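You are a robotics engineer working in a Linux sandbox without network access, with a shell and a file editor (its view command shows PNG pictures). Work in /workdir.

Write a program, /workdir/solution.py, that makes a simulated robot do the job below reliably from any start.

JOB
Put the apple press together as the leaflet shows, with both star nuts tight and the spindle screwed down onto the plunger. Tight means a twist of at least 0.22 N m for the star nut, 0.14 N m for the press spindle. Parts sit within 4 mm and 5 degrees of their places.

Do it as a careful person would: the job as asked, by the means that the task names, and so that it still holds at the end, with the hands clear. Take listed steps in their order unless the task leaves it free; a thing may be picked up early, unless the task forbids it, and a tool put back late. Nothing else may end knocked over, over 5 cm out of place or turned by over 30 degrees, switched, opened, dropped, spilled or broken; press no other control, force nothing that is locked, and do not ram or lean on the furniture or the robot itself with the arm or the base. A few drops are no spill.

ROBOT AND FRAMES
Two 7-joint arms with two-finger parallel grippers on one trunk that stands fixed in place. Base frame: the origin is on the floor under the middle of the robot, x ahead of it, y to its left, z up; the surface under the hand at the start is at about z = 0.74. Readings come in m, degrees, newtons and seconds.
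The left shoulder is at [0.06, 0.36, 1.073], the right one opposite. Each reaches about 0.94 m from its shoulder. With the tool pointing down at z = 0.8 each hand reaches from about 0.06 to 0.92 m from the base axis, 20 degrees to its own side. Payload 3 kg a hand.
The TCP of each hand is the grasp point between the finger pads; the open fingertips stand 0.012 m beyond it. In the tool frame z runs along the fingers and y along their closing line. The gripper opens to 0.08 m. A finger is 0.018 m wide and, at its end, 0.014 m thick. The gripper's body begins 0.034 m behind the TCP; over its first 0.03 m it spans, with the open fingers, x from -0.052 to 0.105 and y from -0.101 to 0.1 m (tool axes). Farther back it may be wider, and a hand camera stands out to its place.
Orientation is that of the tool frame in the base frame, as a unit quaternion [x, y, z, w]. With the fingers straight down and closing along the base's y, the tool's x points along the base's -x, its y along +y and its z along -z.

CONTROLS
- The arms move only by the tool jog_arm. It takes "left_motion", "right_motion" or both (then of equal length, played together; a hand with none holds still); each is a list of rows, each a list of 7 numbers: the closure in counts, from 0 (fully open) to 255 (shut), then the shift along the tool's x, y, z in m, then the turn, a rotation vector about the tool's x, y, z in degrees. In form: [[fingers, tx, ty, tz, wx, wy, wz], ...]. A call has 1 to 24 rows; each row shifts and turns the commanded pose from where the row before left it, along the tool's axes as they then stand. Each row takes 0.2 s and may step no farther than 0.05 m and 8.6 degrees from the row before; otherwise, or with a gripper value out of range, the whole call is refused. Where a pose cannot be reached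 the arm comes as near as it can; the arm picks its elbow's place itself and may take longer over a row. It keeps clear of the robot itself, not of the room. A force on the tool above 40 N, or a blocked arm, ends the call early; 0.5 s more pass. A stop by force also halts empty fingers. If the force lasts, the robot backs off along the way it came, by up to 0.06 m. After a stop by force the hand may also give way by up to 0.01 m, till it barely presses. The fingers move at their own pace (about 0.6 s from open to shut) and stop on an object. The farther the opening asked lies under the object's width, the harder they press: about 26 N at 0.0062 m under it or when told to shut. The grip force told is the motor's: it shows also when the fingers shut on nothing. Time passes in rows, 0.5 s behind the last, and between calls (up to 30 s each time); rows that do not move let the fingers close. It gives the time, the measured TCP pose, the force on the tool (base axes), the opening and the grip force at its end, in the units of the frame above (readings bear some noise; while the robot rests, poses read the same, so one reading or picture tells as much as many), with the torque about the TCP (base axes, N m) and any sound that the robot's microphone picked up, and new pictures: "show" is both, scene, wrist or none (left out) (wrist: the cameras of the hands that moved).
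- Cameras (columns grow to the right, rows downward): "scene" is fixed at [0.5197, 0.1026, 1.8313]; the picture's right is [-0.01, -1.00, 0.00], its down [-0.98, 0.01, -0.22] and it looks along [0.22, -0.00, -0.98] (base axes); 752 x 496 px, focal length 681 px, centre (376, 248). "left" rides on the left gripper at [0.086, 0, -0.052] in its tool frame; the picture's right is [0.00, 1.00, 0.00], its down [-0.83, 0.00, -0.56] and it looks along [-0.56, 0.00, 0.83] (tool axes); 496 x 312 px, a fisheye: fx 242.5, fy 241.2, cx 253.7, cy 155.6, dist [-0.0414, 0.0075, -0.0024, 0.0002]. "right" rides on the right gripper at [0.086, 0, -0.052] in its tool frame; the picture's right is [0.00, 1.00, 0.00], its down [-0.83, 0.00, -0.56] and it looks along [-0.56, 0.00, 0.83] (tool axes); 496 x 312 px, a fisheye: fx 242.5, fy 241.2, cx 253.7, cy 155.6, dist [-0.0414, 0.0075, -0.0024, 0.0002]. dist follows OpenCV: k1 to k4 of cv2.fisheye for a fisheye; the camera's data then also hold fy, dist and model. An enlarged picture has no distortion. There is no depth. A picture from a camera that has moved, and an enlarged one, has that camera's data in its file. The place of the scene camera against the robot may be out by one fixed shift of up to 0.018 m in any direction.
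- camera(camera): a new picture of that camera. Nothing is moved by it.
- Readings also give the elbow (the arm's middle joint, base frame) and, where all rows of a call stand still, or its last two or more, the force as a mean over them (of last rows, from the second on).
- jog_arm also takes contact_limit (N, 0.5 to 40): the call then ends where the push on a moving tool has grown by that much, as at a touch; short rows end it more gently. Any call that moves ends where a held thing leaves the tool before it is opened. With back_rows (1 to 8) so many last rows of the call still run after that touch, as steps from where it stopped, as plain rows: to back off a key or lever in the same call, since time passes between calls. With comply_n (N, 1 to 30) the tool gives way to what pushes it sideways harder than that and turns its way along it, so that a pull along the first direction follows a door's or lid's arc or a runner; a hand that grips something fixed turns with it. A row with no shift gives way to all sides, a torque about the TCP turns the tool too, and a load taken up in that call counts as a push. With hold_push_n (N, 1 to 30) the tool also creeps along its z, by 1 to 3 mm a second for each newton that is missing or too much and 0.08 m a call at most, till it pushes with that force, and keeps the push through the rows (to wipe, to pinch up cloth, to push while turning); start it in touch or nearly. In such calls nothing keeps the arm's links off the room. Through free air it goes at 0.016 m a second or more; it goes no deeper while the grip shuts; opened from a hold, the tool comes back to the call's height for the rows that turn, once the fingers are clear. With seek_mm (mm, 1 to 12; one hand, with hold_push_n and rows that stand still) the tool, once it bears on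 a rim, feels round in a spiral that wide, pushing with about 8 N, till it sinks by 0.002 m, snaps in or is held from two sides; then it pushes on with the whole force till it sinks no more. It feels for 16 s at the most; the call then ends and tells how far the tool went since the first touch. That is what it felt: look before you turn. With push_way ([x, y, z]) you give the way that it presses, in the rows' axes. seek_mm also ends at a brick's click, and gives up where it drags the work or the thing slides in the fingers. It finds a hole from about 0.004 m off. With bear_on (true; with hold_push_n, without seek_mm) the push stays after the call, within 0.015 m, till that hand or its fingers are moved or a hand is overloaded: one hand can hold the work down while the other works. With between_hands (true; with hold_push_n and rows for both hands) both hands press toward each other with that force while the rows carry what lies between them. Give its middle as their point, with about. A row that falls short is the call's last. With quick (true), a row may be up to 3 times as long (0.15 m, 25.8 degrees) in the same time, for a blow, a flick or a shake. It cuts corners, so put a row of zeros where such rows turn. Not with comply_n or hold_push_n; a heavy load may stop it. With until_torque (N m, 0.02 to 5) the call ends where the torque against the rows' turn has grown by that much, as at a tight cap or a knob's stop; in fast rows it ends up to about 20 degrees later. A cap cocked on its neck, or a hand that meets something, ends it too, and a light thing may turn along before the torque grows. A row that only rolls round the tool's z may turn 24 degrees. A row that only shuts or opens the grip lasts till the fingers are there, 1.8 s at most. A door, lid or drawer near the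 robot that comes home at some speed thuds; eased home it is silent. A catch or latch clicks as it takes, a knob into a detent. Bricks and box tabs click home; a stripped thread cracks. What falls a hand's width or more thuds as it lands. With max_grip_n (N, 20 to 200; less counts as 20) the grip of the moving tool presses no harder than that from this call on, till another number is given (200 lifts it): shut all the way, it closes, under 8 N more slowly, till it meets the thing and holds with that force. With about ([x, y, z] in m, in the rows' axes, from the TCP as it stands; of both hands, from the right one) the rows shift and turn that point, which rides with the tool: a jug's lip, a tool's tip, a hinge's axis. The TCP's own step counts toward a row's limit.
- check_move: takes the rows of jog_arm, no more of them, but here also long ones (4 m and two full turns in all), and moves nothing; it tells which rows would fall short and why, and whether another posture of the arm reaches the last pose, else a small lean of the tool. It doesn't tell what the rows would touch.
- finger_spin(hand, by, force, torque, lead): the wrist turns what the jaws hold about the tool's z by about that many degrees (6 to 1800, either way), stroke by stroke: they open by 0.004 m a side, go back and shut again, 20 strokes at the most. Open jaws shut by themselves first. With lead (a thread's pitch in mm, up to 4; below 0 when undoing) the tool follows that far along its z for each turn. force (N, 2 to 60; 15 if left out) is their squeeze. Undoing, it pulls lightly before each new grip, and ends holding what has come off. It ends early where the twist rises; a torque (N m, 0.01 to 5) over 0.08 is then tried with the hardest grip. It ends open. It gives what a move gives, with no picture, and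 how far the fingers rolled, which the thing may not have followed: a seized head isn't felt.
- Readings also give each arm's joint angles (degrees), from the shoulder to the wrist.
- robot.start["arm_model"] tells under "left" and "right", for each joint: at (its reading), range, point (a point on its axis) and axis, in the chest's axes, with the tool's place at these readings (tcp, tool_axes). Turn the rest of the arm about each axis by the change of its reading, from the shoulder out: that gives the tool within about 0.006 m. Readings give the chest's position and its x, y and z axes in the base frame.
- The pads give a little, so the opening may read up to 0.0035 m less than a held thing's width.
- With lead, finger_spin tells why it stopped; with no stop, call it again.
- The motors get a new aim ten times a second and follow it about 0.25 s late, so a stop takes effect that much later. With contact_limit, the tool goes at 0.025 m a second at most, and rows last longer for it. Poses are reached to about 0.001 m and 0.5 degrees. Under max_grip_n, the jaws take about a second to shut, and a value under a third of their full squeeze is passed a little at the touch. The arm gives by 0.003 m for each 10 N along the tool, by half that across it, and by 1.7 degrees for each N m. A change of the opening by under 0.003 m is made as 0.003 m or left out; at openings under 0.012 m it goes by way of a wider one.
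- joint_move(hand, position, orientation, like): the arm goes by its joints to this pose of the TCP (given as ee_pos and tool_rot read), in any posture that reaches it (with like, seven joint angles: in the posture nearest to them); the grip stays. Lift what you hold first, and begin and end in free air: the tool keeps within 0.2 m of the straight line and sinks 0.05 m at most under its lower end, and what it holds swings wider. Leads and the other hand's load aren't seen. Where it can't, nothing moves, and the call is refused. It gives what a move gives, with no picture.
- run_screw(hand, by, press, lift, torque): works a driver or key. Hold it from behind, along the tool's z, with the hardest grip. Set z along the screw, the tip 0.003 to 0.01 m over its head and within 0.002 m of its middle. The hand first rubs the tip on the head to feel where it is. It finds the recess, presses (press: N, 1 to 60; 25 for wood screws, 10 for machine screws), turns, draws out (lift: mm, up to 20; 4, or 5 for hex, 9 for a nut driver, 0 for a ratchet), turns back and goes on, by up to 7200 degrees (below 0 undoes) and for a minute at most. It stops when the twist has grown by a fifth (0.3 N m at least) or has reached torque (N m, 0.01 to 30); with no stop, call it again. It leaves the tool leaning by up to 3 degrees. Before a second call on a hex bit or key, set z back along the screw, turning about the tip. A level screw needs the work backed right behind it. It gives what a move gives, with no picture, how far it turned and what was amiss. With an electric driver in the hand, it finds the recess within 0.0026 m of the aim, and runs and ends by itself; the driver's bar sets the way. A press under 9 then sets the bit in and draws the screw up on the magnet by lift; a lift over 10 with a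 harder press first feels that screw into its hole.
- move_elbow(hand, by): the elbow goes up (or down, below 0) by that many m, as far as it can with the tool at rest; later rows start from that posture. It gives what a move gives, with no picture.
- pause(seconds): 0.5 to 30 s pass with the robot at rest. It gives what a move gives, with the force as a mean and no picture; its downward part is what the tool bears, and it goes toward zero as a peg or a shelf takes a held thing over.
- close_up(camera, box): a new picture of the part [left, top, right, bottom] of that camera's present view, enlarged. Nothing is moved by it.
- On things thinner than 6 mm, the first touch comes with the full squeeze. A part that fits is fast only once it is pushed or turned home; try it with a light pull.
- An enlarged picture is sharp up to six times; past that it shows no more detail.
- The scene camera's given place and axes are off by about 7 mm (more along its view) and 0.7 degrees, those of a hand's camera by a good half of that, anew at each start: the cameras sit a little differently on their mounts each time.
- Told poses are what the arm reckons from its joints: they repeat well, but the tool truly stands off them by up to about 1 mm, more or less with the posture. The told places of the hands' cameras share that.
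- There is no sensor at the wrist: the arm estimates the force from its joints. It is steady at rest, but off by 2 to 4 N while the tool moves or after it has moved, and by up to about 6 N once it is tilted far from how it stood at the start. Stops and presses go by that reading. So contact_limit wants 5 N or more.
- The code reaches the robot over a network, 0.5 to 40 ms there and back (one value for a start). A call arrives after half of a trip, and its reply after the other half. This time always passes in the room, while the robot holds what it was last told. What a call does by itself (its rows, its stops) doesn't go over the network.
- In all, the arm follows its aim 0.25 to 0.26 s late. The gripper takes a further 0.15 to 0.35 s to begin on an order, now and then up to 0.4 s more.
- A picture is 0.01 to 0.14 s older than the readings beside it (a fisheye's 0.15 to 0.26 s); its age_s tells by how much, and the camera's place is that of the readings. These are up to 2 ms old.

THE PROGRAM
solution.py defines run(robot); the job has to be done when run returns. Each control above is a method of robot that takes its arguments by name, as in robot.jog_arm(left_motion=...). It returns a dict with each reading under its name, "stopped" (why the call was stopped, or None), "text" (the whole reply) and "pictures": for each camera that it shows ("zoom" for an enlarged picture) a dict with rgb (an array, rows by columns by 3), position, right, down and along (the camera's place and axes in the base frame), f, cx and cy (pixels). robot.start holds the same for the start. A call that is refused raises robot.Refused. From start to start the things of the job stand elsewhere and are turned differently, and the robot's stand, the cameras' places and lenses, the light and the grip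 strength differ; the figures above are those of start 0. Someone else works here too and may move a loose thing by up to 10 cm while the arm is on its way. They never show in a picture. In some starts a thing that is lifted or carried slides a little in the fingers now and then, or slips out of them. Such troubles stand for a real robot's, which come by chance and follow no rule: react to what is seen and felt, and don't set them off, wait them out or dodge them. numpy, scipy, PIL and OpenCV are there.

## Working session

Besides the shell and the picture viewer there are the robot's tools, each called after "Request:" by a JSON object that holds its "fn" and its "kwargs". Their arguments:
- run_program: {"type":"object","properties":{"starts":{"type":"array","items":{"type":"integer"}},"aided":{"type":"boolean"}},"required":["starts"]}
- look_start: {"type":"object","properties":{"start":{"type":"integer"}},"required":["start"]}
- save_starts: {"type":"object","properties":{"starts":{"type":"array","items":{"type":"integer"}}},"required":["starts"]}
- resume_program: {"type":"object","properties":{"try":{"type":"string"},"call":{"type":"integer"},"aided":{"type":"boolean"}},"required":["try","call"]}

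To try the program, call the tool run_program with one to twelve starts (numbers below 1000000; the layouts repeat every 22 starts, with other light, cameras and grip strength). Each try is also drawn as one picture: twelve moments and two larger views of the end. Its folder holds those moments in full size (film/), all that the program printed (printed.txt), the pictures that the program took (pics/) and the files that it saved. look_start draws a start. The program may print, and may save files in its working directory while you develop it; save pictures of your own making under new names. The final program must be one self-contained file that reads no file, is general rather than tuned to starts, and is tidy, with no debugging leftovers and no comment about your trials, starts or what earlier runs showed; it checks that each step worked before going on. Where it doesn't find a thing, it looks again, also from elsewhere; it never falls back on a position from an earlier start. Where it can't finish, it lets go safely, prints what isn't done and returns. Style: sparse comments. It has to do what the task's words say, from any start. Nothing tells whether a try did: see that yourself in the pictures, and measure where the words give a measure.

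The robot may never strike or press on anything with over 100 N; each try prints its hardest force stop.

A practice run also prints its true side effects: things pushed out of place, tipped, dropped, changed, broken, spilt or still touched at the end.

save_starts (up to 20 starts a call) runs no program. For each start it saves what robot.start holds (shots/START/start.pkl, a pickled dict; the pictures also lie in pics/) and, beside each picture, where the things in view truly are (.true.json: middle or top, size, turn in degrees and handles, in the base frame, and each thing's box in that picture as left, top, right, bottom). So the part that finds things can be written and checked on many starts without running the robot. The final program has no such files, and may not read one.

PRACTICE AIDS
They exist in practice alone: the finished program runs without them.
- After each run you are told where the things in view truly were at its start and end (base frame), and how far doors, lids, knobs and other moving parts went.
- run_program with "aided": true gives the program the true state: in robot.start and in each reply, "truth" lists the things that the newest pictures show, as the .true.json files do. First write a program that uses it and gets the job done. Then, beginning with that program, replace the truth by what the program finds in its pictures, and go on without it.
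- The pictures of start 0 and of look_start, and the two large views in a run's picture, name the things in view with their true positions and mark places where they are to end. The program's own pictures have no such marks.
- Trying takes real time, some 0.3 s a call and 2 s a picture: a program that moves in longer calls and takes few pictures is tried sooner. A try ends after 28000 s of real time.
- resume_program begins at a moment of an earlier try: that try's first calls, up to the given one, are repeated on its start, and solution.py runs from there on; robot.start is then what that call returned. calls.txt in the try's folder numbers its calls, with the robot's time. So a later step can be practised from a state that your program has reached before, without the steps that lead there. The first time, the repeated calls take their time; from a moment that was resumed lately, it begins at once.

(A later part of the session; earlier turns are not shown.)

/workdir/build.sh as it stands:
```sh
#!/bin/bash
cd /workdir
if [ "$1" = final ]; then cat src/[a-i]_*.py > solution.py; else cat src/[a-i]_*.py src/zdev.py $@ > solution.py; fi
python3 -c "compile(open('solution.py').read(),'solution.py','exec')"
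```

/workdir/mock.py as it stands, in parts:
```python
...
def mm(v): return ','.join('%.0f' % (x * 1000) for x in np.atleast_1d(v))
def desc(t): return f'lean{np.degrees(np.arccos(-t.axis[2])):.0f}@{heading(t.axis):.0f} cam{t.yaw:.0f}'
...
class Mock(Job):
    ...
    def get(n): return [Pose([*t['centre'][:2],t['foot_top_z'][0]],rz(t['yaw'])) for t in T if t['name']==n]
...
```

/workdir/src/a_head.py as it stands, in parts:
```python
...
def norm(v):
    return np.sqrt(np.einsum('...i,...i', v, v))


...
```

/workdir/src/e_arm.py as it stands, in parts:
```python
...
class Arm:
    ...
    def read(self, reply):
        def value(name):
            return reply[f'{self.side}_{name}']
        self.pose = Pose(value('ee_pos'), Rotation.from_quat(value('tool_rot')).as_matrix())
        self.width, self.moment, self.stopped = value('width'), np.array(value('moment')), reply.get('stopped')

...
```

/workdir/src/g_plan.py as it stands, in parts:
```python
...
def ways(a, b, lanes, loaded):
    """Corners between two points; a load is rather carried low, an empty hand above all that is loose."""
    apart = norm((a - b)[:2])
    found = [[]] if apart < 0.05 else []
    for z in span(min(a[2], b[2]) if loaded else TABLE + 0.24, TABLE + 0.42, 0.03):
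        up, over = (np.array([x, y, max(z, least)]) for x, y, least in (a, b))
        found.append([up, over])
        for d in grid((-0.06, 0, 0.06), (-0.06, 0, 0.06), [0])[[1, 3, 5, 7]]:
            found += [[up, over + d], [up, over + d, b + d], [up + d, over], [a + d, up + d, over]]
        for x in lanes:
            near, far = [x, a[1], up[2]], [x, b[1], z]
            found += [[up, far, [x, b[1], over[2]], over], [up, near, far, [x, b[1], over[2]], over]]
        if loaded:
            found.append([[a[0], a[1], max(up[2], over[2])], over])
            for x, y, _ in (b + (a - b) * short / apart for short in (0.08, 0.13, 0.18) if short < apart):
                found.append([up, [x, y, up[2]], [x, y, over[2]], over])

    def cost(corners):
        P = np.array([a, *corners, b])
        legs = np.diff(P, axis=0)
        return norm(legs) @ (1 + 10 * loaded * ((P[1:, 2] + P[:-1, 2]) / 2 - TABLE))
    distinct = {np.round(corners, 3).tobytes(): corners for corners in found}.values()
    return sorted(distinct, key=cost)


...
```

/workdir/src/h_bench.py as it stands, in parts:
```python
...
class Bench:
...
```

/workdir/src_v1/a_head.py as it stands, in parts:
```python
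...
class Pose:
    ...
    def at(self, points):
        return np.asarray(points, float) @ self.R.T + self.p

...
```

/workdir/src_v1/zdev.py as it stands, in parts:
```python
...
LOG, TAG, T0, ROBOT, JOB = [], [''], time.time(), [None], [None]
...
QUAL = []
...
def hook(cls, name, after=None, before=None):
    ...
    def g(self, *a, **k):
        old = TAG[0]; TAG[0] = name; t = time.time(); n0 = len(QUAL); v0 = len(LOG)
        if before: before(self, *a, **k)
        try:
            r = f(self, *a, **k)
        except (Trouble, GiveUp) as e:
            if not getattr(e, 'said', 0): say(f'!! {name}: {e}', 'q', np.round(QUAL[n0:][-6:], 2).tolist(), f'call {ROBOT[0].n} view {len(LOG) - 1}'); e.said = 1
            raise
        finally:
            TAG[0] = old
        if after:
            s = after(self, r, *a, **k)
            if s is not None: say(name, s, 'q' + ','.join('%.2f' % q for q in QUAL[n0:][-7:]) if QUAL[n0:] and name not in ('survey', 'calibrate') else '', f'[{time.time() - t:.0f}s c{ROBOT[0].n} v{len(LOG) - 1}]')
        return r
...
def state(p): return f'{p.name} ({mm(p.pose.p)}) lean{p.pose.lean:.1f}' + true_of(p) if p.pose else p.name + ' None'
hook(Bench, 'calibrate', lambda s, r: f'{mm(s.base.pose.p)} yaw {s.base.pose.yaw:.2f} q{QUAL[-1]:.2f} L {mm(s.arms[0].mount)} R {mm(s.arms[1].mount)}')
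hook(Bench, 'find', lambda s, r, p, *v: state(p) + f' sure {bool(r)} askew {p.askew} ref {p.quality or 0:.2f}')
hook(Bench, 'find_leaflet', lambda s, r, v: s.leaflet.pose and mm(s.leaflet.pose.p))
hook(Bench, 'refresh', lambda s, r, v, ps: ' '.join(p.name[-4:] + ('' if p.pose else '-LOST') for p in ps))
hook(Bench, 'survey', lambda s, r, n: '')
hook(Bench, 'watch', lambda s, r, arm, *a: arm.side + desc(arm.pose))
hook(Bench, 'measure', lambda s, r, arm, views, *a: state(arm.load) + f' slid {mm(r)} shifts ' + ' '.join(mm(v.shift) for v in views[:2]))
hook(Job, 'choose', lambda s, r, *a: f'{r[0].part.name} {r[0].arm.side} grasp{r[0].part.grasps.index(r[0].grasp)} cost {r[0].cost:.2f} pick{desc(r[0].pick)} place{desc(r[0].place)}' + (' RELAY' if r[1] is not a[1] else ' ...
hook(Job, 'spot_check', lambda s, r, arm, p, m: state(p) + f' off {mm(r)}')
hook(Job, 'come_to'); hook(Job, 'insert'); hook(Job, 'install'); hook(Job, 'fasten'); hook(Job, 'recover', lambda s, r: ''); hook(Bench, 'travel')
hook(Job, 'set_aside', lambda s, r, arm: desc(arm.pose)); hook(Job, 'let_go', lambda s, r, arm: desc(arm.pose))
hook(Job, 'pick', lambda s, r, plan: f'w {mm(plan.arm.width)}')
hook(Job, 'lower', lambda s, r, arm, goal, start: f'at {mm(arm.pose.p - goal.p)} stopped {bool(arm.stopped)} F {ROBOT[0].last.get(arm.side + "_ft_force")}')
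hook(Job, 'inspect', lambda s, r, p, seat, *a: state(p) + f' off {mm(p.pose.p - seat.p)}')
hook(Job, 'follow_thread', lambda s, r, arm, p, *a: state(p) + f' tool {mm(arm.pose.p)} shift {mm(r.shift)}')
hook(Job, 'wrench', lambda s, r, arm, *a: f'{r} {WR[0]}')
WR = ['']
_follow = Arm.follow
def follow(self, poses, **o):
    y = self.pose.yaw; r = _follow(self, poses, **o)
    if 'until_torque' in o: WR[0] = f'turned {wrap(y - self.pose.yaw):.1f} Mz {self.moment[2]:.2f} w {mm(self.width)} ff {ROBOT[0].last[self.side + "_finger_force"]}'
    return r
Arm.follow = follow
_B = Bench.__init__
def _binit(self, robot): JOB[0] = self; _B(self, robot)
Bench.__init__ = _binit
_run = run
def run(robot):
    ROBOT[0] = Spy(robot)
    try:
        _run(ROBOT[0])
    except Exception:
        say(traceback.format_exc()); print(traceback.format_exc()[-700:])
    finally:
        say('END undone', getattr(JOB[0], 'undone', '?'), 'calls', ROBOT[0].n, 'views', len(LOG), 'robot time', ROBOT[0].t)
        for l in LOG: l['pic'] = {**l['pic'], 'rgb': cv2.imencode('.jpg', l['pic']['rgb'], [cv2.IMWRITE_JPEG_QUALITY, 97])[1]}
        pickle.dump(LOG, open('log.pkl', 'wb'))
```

```bash
cd /workdir; python3 - <<'EOF'
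p='src/g_plan.py'; s=open(p).read()
s=s.replace('''        up, over = (np.array([x, y, max(z, least)]) for x, y, least in (a, b))
''','''        up, over = (np.array([x, y, max(z, least + 0.014 * loaded)]) for x, y, least in (a, b))
''')
open(p,'w').write(s)
EOF
export OMP_NUM_THREADS=1; python3 mock.py 0 2>&1 | grep -v watch; python3 - <<'EOF'
s=open('/workdir/src/zdev.py').read()
a=s.index("hook(Bench, 'calibrate'"); b=s.index("_B = Bench.__init__")
s=s[:a]+'''hook(Bench, 'calibrate', lambda s, r: f'{mm(s.base.pose.p)} yaw {s.base.pose.yaw:.2f} q{QUAL[-1]:.2f} L {mm(s.arms[0].mount)} R {mm(s.arms[1].mount)}')
hook(Bench, 'find', lambda s, r, p, *v: state(p))
hook(Bench, 'best_fit', lambda s, r, p, seeds, *v: f'{p.name} seeds {len(seeds)} -> {r[0]:.2f}' + (f' ({mm(r[1].at(p.shape.middle))}) lean{r[1].lean:.0f}' if r[1] else ''))
hook(Bench, 'examine', lambda s, r, p: state(p))
hook(Bench, 'find_leaflet', lambda s, r, v: s.leaflet.pose and mm(s.leaflet.pose.p))
hook(Bench, 'refresh', lambda s, r, v, p: None if p.pose else p.name + ' LOST')
hook(Bench, 'survey')
hook(Bench, 'watch', lambda s, arm, *a: arm.side + desc(arm.pose))
hook(Bench, 'measure', lambda s, r, arm, views, *a: state(arm.load) + f' slid {mm(r)} shifts ' + ' '.join(mm(v.shift) for v in views[:2]))
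hook(Job, 'choose', lambda s, r, ps, seat: f'{r.source.part.name} {r.arm.side} grasp{r.source.part.grasps.index(r.grasp)} cost {r.cost:.2f} pick{desc(r.pick)} place{desc(r.place)}' + (f' RELAY lean{r.target.pose.lean:.0f}' if norm((r.target.pose.p - seat.p)[:2]) > 0.001 else ''))
hook(Job, 'spot_check', lambda s, r, arm, p: state(p) + f' off {mm(r)}')
hook(Job, 'come_to'); hook(Job, 'insert'); hook(Job, 'install', lambda s, r, *a: r.name); hook(Job, 'fasten'); hook(Job, 'recover'); hook(Bench, 'travel')
hook(Job, 'set_aside', lambda s, r, arm: desc(arm.pose)); hook(Job, 'let_go', lambda s, r, arm: desc(arm.pose))
hook(Job, 'pick', lambda s, r, plan: f'w {mm(plan.arm.width)}')
hook(Job, 'lower', lambda s, r, arm, goal, *a: f'at {mm(arm.pose.p - goal.p)} stopped {bool(arm.stopped)} F {ROBOT[0].last.get(arm.side + "_ft_force")}')
hook(Job, 'inspect', lambda s, r, p, *a: state(p) + f' off {mm(p.pose.p - p.seat.p)}')
hook(Job, 'follow_thread', lambda s, r, arm, p, *a: state(p) + f' tool {mm(arm.pose.p)} shift {mm(r.shift)}')
hook(Job, 'wrench', lambda s, r, arm, *a: f'{r} Mz ' + ' '.join(WR), lambda s, arm, *a: (WR.clear(), WR.append('%.2f' % arm.moment[2])))
WR = []
_follow = Arm.follow
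def follow(self, poses, **o):
    r = _follow(self, poses, **o)
    if TAG[0] == 'wrench': WR.append('%.2f@%.1f' % (self.moment[2], self.pose.yaw))
    return r
Arm.follow = follow
'''+s[b:]
s=s.replace("getattr(JOB[0], 'undone', '?')","[u[0] for u in JOB[0].undone]")
s=s.replace("name not in ('survey', 'calibrate')","name not in ('survey', 'calibrate', 'find', 'best_fit', 'examine', 'install', 'pick')")
open('/workdir/src/zdev.py','w').write(s)
EOF
./build.sh; cat > show.sh <<'EOF'
#!/bin/bash
# show.sh RUN [regex to drop]
grep -v -E "^ *[0-9]+ (watch|best_fit|find_leaflet|spot_check|pick|install${2:+|$2})" /workdir/runs/$1*/dev.txt | sed -E 's/ shifts [-0-9., ]+ q/ q/; s/camdir/c/g; s/true-est/t-e/; s/lean/l/g' | cut -c1-200
EOF
chmod +x show.sh
```

```text
 dish:l0 0.1 pick lean20@-4 cam86 place lean20@-0 cam90 0.4s
    travel left 0.3s 44,59,59,59,59,67,67,67
cage:l0 0.0 pick lean0@0 cam135 place lean0@0 cam120 0.1s
    travel left 0.6s 49,88,88,88,88,88,88,88,88,88,88,88,88,71
unger:l0 0.3 pick lean0@0 cam134 place lean0@0 cam120 0.2s
    travel left 0.6s 52,116,181,225,225,225,225,157
 tube:r2 0.4 pick lean68@6 cam-174 place lean68@30 cam-150 2.6s
    travel right 0.1s 109,132,158,183,209,226
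 tube:r6 1.6+24 pick lean55@21 cam-159 place lean55@30 cam-150 0.6s
    travel right 0.1s 100,109,132,156,179,203,226
 beam:l0 0.1 pick lean0@0 cam78 place lean0@0 cam90 0.1s
    travel left 0.3s 44,68,105,141,177,214,221
r nut:r2 0.2 pick lean15@25 cam-155 place lean15@45 cam-135 0.7s
    travel right 0.2s 51,113,176,201,226
r nut:l7 1.5 pick lean40@-26 cam-26 place lean40@-0 cam-0 0.3s
    travel left 1.5s None
    travel left 0.4s 49,88,110,132,153,175,197,219,221
indle:r4 0.3 pick lean28@6 cam-174 place lean28@30 cam-150 0.1s
    travel right 1.0s 114,173,233,233,233,233,233,233,221
0 14s  dish:l0 0.1 | cage:l0 0.0 | unger:l0 0.3 |  tube:r2 0.4 |  tube:r6 1.6+24 |  beam:l0 0.1 | r nut:r2 0.2 | r nut:l7 1.5 | indle:r4 0.3
```

Request:
{"fn": "run_program", "kwargs": {"starts": [1,3], "aided": true}}

```text
start 1: the program ran to its end; ended at 1724 s after 816 calls; force stops 0; side effects: none; picture: runs/026_start1/film.png
truly, at the start (base frame, m): juice dish middle [0.618, 0.375, 0.755], turned -88.0 degrees; slatted cage middle [0.732, 0.541, 0.782], turned -98.0 degrees; press plunger middle [0.806, 0.402, 0.798], turned -84.0 degrees; spacer tube middle [0.881, -0.116, 0.851], turned -104.0 degrees; spacer tube middle [0.865, -0.179, 0.851], turned -104.0 degrees; cross beam middle [0.609, -0.123, 0.755], turned -113.0 degrees; star nut middle [0.712, -0.129, 0.751], turned -100.0 degrees; star nut middle [0.745, -0.236, 0.751], turned -57.0 degrees; press spindle middle [0.844, -0.262, 0.792], turned -104.0 degrees; apple press base middle [0.77, 0.11, 0.832], turned -90.0 degrees
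truly, at the end (base frame, m): juice dish middle [0.768, 0.109, 0.772], turned -89.0 degrees; slatted cage middle [0.768, 0.109, 0.803], turned -130.0 degrees; press plunger middle [0.768, 0.108, 0.824], turned -99.0 degrees; spacer tube middle [0.77, 0.212, 0.823], turned -88.0 degrees; spacer tube middle [0.769, 0.006, 0.823], turned -101.0 degrees; cross beam middle [0.768, 0.109, 0.905], turned -90.0 degrees; star nut middle [0.77, 0.213, 0.923], turned -97.0 degrees; star nut middle [0.768, 0.007, 0.923], turned -58.0 degrees; press spindle middle [0.768, 0.109, 0.93], turned -93.0 degrees
trouble: the star nut is not where it was
trouble: the star nut was not found

start 3: the program ran to its end; ended at 1322 s after 653 calls; force stops 0; side effects: none; picture: runs/026_start3/film.png
truly, at the start (base frame, m): juice dish middle [0.623, 0.341, 0.755], turned -94.0 degrees; slatted cage middle [0.839, 0.506, 0.782], turned -88.0 degrees; press plunger middle [0.787, 0.341, 0.798], turned -105.0 degrees; spacer tube middle [0.813, -0.123, 0.851], turned -94.0 degrees; spacer tube middle [0.809, -0.188, 0.851], turned -94.0 degrees; cross beam middle [0.627, -0.103, 0.755], turned -91.0 degrees; star nut middle [0.709, -0.089, 0.751], turned -75.0 degrees; star nut middle [0.695, -0.175, 0.751], turned -93.0 degrees; press spindle middle [0.804, -0.273, 0.792], turned -94.0 degrees; peg block middle [0.808, -0.198, 0.78], turned -94.0 degrees; apple press base middle [0.77, 0.11, 0.832], turned -90.0 degrees
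truly, at the end (base frame, m): juice dish middle [0.769, 0.108, 0.772], turned -97.0 degrees; slatted cage middle [0.769, 0.109, 0.803], turned -106.0 degrees; press plunger middle [0.769, 0.111, 0.824], turned -127.0 degrees; spacer tube middle [0.77, 0.212, 0.823], turned -61.0 degrees; spacer tube middle [0.768, 0.006, 0.823], turned -77.0 degrees; cross beam middle [0.768, 0.109, 0.905], turned -90.0 degrees; star nut middle [0.769, 0.213, 0.923], turned -114.0 degrees; star nut middle [0.768, 0.007, 0.923], turned -88.0 degrees; press spindle middle [0.768, 0.109, 0.93], turned -94.0 degrees
trouble: the right hand fell short of its goal
trouble: the left hand fell short of its goal
```

```bash
cd /workdir; ./show.sh 026_start1 "find|measure|inspect"; grep -E "spot_check|best_fit|examine|find " runs/026_start1/dev.txt | grep -i nut | cut -c1-170 | head -50
```

```text
  32 calibrate 770.0,109.5,739.6 yaw 90.01 q0.73 L -0.5,-2.2,-1.9,-4.4,-1.9,-4.8 R -1.6,3.6,3.4,-7.1,-4.1,-2.7  [32s c55 v11]
  48 choose juice dish left grasp0 cost 0.13 pick(541.5,373.2,763.1) l20@-0 c90 place(693.5,109.5,779.5) l20@-0 c90  [2s c67 v15]
  68 lower at 0.1,-0.4,0.5 stopped True F [0.7, -0.2, -2.5]  [2s c94 v20]
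  77 choose cage left grasp0 cost 0.00 pick(707.1,495.3,801.5) l0@-151 c150 place(726.3,84.4,822.6) l0@-83 c120  [0s c115 v26]
 102 lower at 0.0,-0.8,-0.1 stopped False F [-0.9, 0.7, 6.3]  [3s c146 v31]
 112 choose plunger left grasp0 cost 0.25 pick(806.7,401.5,826.8) l0@-63 c135 place(768.2,109.0,852.6) l0@-83 c120  [0s c165 v37]
 138 lower at 1.0,-0.5,1.2 stopped False F [-0.2, -1.2, 4.2]  [4s c196 v42]
 149 choose spacer tube right grasp2 cost 0.50 pick(864.1,-180.7,890.0) l68@16 c-163 place(770.0,7.2,861.8) l68@15 c-165  [4s c213 v48]
 159    check_move: left hand would fall short: row 9, 10 (row 9: the arm would meet the other arm; short by 0.023 m and 5.0 degrees; no clear posture reaches the last pose from here)
 171 lower at 0.5,-0.4,165.5 stopped True F [0.0, 2.1, -0.8]  [2s c246 v54]
 186 lower at 1.0,-1.6,-1.1 stopped True F [0.1, 0.3, 0.0]  [9s c262 v57]
 195 choose spacer tube right grasp6 cost 1.63 pick(880.3,-117.8,898.1) l55@16 c-164 place(770.0,212.3,893.4) l55@30 c-150  [1s c280 v64]
 220 lower at 0.4,-0.4,0.8 stopped False F [0.9, 1.1, -0.4]  [7s c313 v70]
 228 choose cross beam left grasp1 cost 0.00 pick(610.0,-124.9,754.3) l0@-60 c67 place(770.0,109.8,904.1) l0@-83 c90  [0s c331 v77]
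 260 lower at 0.2,0.0,-0.5 stopped False F [-1.6, 1.6, -0.9]  [7s c368 v84]
 269 choose star nut right grasp2 cost 0.25 pick(712.5,-130.5,756.1) l15@24 c-156 place(770.0,7.4,936.8) l15@45 c-135  [1s c387 v92]
 272 !! spot_check: the star nut is not where it was q [0.05] call 393 view 93
 285 examine star nut None  [9s c412 v99]
 297 examine star nut None  [10s c426 v101]
 324 examine star nut None  [7s c446 v107]
 444    check_move: right hand would fall short: row 13 (row 13: joint 1 at its end (1 is at the shoulder); short by 0.014 m and 2.0 degrees; another posture of the arm reaches the last pose)
 445 choose star nut right grasp4 cost 0.48 pick(745.4,-236.7,756.6) l28@6 c-174 place(770.0,7.4,937.3) l28@30 c-150  [7s c472 v115]
 469 lower at -0.0,-0.1,-0.6 stopped False F [-4.5, -1.2, 5.2]  [3s c503 v120]
 510    call 519 finger_spin ['fingers rolled: 720.0']
 511 follow_thread star nut (770.0,7.4,917.8) l0.0 | t-e 0.0,-0.4,0.4 tilt 0 tool 769.0,9.1,931.3 shift -0.4,0.2,-0.2 q0.63,0.62,0.63 [1s c521 v125]
 540    call 523 finger_spin ['fingers rolled: 720.0']
 541 follow_thread star nut (770.0,7.4,914.9) l0.0 | t-e 0.0,-0.4,0.3 tilt 0 tool 770.3,7.9,929.3 shift -0.3,0.2,-0.1 q0.64,0.64,0.63 [1s c525 v126]
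 573    call 527 finger_spin ['fingers rolled: 720.0']
 574 follow_thread star nut (770.0,7.4,912.0) l0.0 | t-e -1.0,-0.4,0.3 tilt 0 tool 769.2,6.5,925.9 shift 0.3,0.3,-0.2 q0.63,0.63,0.63 [1s c529 v127]
 582    call 531 finger_spin ['fingers rolled: 11.0', 'stopped: the twist at the wrist rose to the torque asked for']
 583 follow_thread star nut (770.0,7.4,911.8) l0.0 | t-e -1.0,-0.4,0.4 tilt 0 tool 769.2,7.0,926.8 shift 0.3,0.3,-0.1 q0.60,0.59,0.61 [1s c533 v128]
 595 wrench True Mz -0.01 -0.02@78.4 -0.07@78.1 0.06@78.0 0.31@77.7 0.26@77.1 0.25@76.6 0.20@76.1 0.24@75.5 0.19@75.3 0.48@74.9 0.03@74.0  [11s c545 v128]
 609 examine star nut None  [8s c566 v134]
 623 examine star nut None  [6s c577 v136]
 645 examine star nut None  [8s c597 v142]
 729 examine star nut None  [9s c615 v148]
 804 examine star nut None  [12s c635 v154]
 804 !! survey: the star nut was not found q [0.17, 0.16, 0.16, 0.15, 0.2, 0.18] call 635 view 154
 820 examine star nut (666.5,-49.3,740.1) l0.3 | t-e -0.5,2.3,0.2 tilt 0  [9s c657 v160]
 822 choose star nut left grasp0 cost 0.00 pick(666.4,-49.3,754.6) l0@5 c79 place(769.9,212.4,934.9) l0@-83 c105  [1s c659 v160]
 846 lower at 0.3,0.5,-0.6 stopped True F [0.5, 0.2, 2.1]  [3s c692 v165]
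 879    call 710 finger_spin ['fingers rolled: 720.0']
 880 follow_thread star nut (769.9,212.4,917.3) l0.0 | t-e 0.1,0.6,1.0 tilt 0 tool 769.9,213.5,931.4 shift -0.1,-0.0,-0.3 q0.49,0.49,0.49 [1s c712 v170]
 907    call 714 finger_spin ['fingers rolled: 720.0']
 909 follow_thread star nut (769.9,212.4,914.4) l0.0 | t-e 0.1,0.6,0.8 tilt 0 tool 770.1,212.9,928.8 shift -0.0,0.1,-0.3 q0.52,0.52,0.52 [1s c716 v171]
 939    call 718 finger_spin ['fingers rolled: 720.0']
 941 follow_thread star nut (769.9,212.4,911.3) l0.0 | t-e 0.1,0.6,1.0 tilt 0 tool 769.7,213.5,926.2 shift -0.2,0.1,-0.4 q0.51,0.53,0.52 [1s c720 v172]
 951    call 722 finger_spin ['fingers rolled: 31.0', 'stopped: the twist at the wrist rose to the torque asked for']
 952 follow_thread star nut (769.9,212.4,911.5) l0.0 | t-e 0.1,0.6,0.7 tilt 0 tool 770.2,212.9,926.1 shift 0.2,-0.2,-0.3 q0.58,0.56,0.59 [1s c724 v173]
 959 wrench True Mz 0.07 0.10@129.2 0.17@128.8 0.38@128.5 -0.10@128.0 0.49@127.5 -0.01@126.9  [7s c731 v173]
 964 choose spindle right grasp4 cost 0.33 pick(844.4,-262.9,834.2) l27@20 c-161 place(769.9,109.3,983.6) l28@30 c-150  [0s c744 v177]
 987 lower at 0.4,-1.2,-0.7 stopped False F [2.7, -0.2, 2.5]  [4s c779 v182]
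1018    call 795 finger_spin ['fingers rolled: 720.0']
1020 follow_thread spindle (769.9,109.1,889.0) l0.0 | t-e -1.9,-0.1,0.2 tilt 0 tool 768.6,109.5,976.2 shift 0.2,0.3,-0.1 q0.65,0.66,0.65 [1s c797 v187]
1044    call 799 finger_spin ['fingers rolled: 720.0']
1045 follow_thread spindle (769.9,109.1,885.1) l0.0 | t-e -1.9,-0.1,1.1 tilt 0 tool 768.8,109.5,972.0 shift 0.3,0.5,0.0 q0.68,0.68,0.68 [1s c801 v188]
1075    call 803 finger_spin ['fingers rolled: 701.0', 'stopped: the twist at the wrist rose to the torque asked for']
1077 follow_thread spindle (769.9,109.1,881.6) l0.0 | t-e -1.9,-0.1,0.7 tilt 0 tool 768.5,109.2,968.0 shift 0.1,0.4,0.0 q0.69,0.69,0.68 [1s c805 v189]
1083 wrench True Mz 0.11 0.11@121.1 0.32@120.9 0.30@120.4 0.29@119.8 0.38@119.3 0.65@119.3 -0.05@118.4  [6s c813 v189]
1084 END undone [] calls 816 views 190 robot time 1724.0
  45 best_fit star nut seeds 252 -> 0.55 (745.4,-236.7,750.9) lean0  [0s c65 v15]
  45 find star nut (745.4,-236.7,740.1) lean0.0 | true-est -0.4,0.7,0.1 tilt 0  [0s c65 v15]
  45 best_fit star nut seeds 252 -> 0.54 (712.5,-130.5,750.8) lean0  [0s c65 v15]
  45 find star nut (712.5,-130.5,740.1) lean0.0 | true-est -0.5,1.5,0.2 tilt 0  [0s c65 v15]
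 272 !! spot_check: the star nut is not where it was q [0.05] call 393 view 93
 275 best_fit star nut seeds 2 -> 0.00  [0s c401 v97]
 277 best_fit star nut seeds 594 -> 0.54 (668.2,-49.6,749.5) lean2  [1s c401 v97]
 283 best_fit star nut seeds 3 -> 0.32 (669.5,-46.9,750.2) lean1  [1s c412 v99]
 284 best_fit star nut seeds 60 -> 0.00  [0s c412 v99]
 284 best_fit star nut seeds 3 -> 0.25 (668.0,-46.8,753.1) lean175  [0s c412 v99]
 285 best_fit star nut seeds 396 -> 0.25 (666.8,-47.8,749.9) lean14  [2s c412 v99]
 285 examine star nut None  [9s c412 v99]
 286 best_fit star nut seeds 726 -> 0.53 (732.8,-233.3,773.3) lean1  [1s c412 v99]
 295 best_fit star nut seeds 3 -> 0.00  [1s c426 v101]
 295 best_fit star nut seeds 60 -> 0.13 (720.8,-240.9,762.7) lean87  [0s c426 v101]
 295 best_fit star nut seeds 3 -> 0.00  [0s c426 v101]
 297 best_fit star nut seeds 396 -> 0.00  [1s c426 v101]
 297 examine star nut None  [10s c426 v101]
 297 best_fit star nut seeds 252 -> 0.24 (1080.1,106.4,756.5) lean2  [1s c426 v101]
 302 best_fit star nut seeds 5292 -> 0.00  [5s c426 v101]
 302 find star nut None  [27s c426 v101]
 309 best_fit star nut seeds 2 -> 0.00  [0s c436 v105]
 312 best_fit star nut seeds 594 -> 0.35 (664.2,-39.4,755.6) lean86  [3s c436 v105]
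 316 best_fit star nut seeds 726 -> 0.00  [4s c436 v105]
 317 best_fit star nut seeds 252 -> 0.50 (966.2,353.5,747.6) lean3  [1s c436 v105]
 322 best_fit star nut seeds 3 -> 0.00  [0s c446 v107]
 324 best_fit star nut seeds 60 -> 0.08 (958.0,362.9,761.2) lean98  [1s c446 v107]
 324 best_fit star nut seeds 3 -> 0.01 (978.4,358.2,759.6) lean180  [0s c446 v107]
 324 best_fit star nut seeds 396 -> 0.12 (959.5,365.3,761.1) lean41  [1s c446 v107]
 324 examine star nut None  [7s c446 v107]
 341 best_fit star nut seeds 5292 -> 0.21 (1011.5,330.7,757.0) lean90  [16s c446 v107]
 341 find star nut None  [32s c446 v107]
 348 best_fit star nut seeds 2 -> 0.00  [0s c458 v111]
 352 best_fit star nut seeds 594 -> 0.15 (577.9,-177.5,757.4) lean90  [4s c458 v111]
 357 best_fit star nut seeds 726 -> 0.00  [5s c458 v111]
 359 best_fit star nut seeds 252 -> 0.29 (1097.7,-552.8,751.9) lean3  [2s c458 v111]
 383 best_fit star nut seeds 5292 -> 0.00  [24s c458 v111]
 383 find star nut None  [35s c458 v111]
 392 best_fit star nut seeds 2 -> 0.00  [0s c468 v115]
 398 best_fit star nut seeds 594 -> 0.00  [6s c468 v115]
 405 best_fit star nut seeds 726 -> 0.18 (728.7,-216.6,772.0) lean3  [7s c468 v115]
 407 best_fit star nut seeds 252 -> 0.20 (772.5,789.4,748.4) lean1  [2s c468 v115]
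 438 best_fit star nut seeds 5292 -> 0.18 (984.5,337.0,757.5) lean89  [31s c468 v115]
 438 find star nut None  [46s c468 v115]
 447 spot_check star nut (744.9,-237.5,739.7) lean0.0 | true-est 0.1,1.5,0.5 tilt 0 off 1.0 q0.48 [1s c476 v116]
 448 spot_check star nut (744.4,-235.5,739.7) lean0.1 | true-est 0.6,-0.5,0.6 tilt 0 off 2.1 q0.45 [1s c480 v117]
 475 spot_check star nut (771.0,6.6,921.1) lean0.1 | true-est -1.0,0.4,0.1 tilt 0 off 1.2 q0.61 [1s c514 v123]
 476 spot_check star nut (770.8,6.8,920.8) lean0.1 | true-est -0.8,0.1,0.5 tilt 0 off 0.4 q0.67 [1s c518 v124]
 599 best_fit star nut seeds 2 -> 0.00  [0s c556 v132]
 600 best_fit star nut seeds 594 -> 0.56 (667.1,-48.8,749.9) lean2  [1s c556 v132]
```

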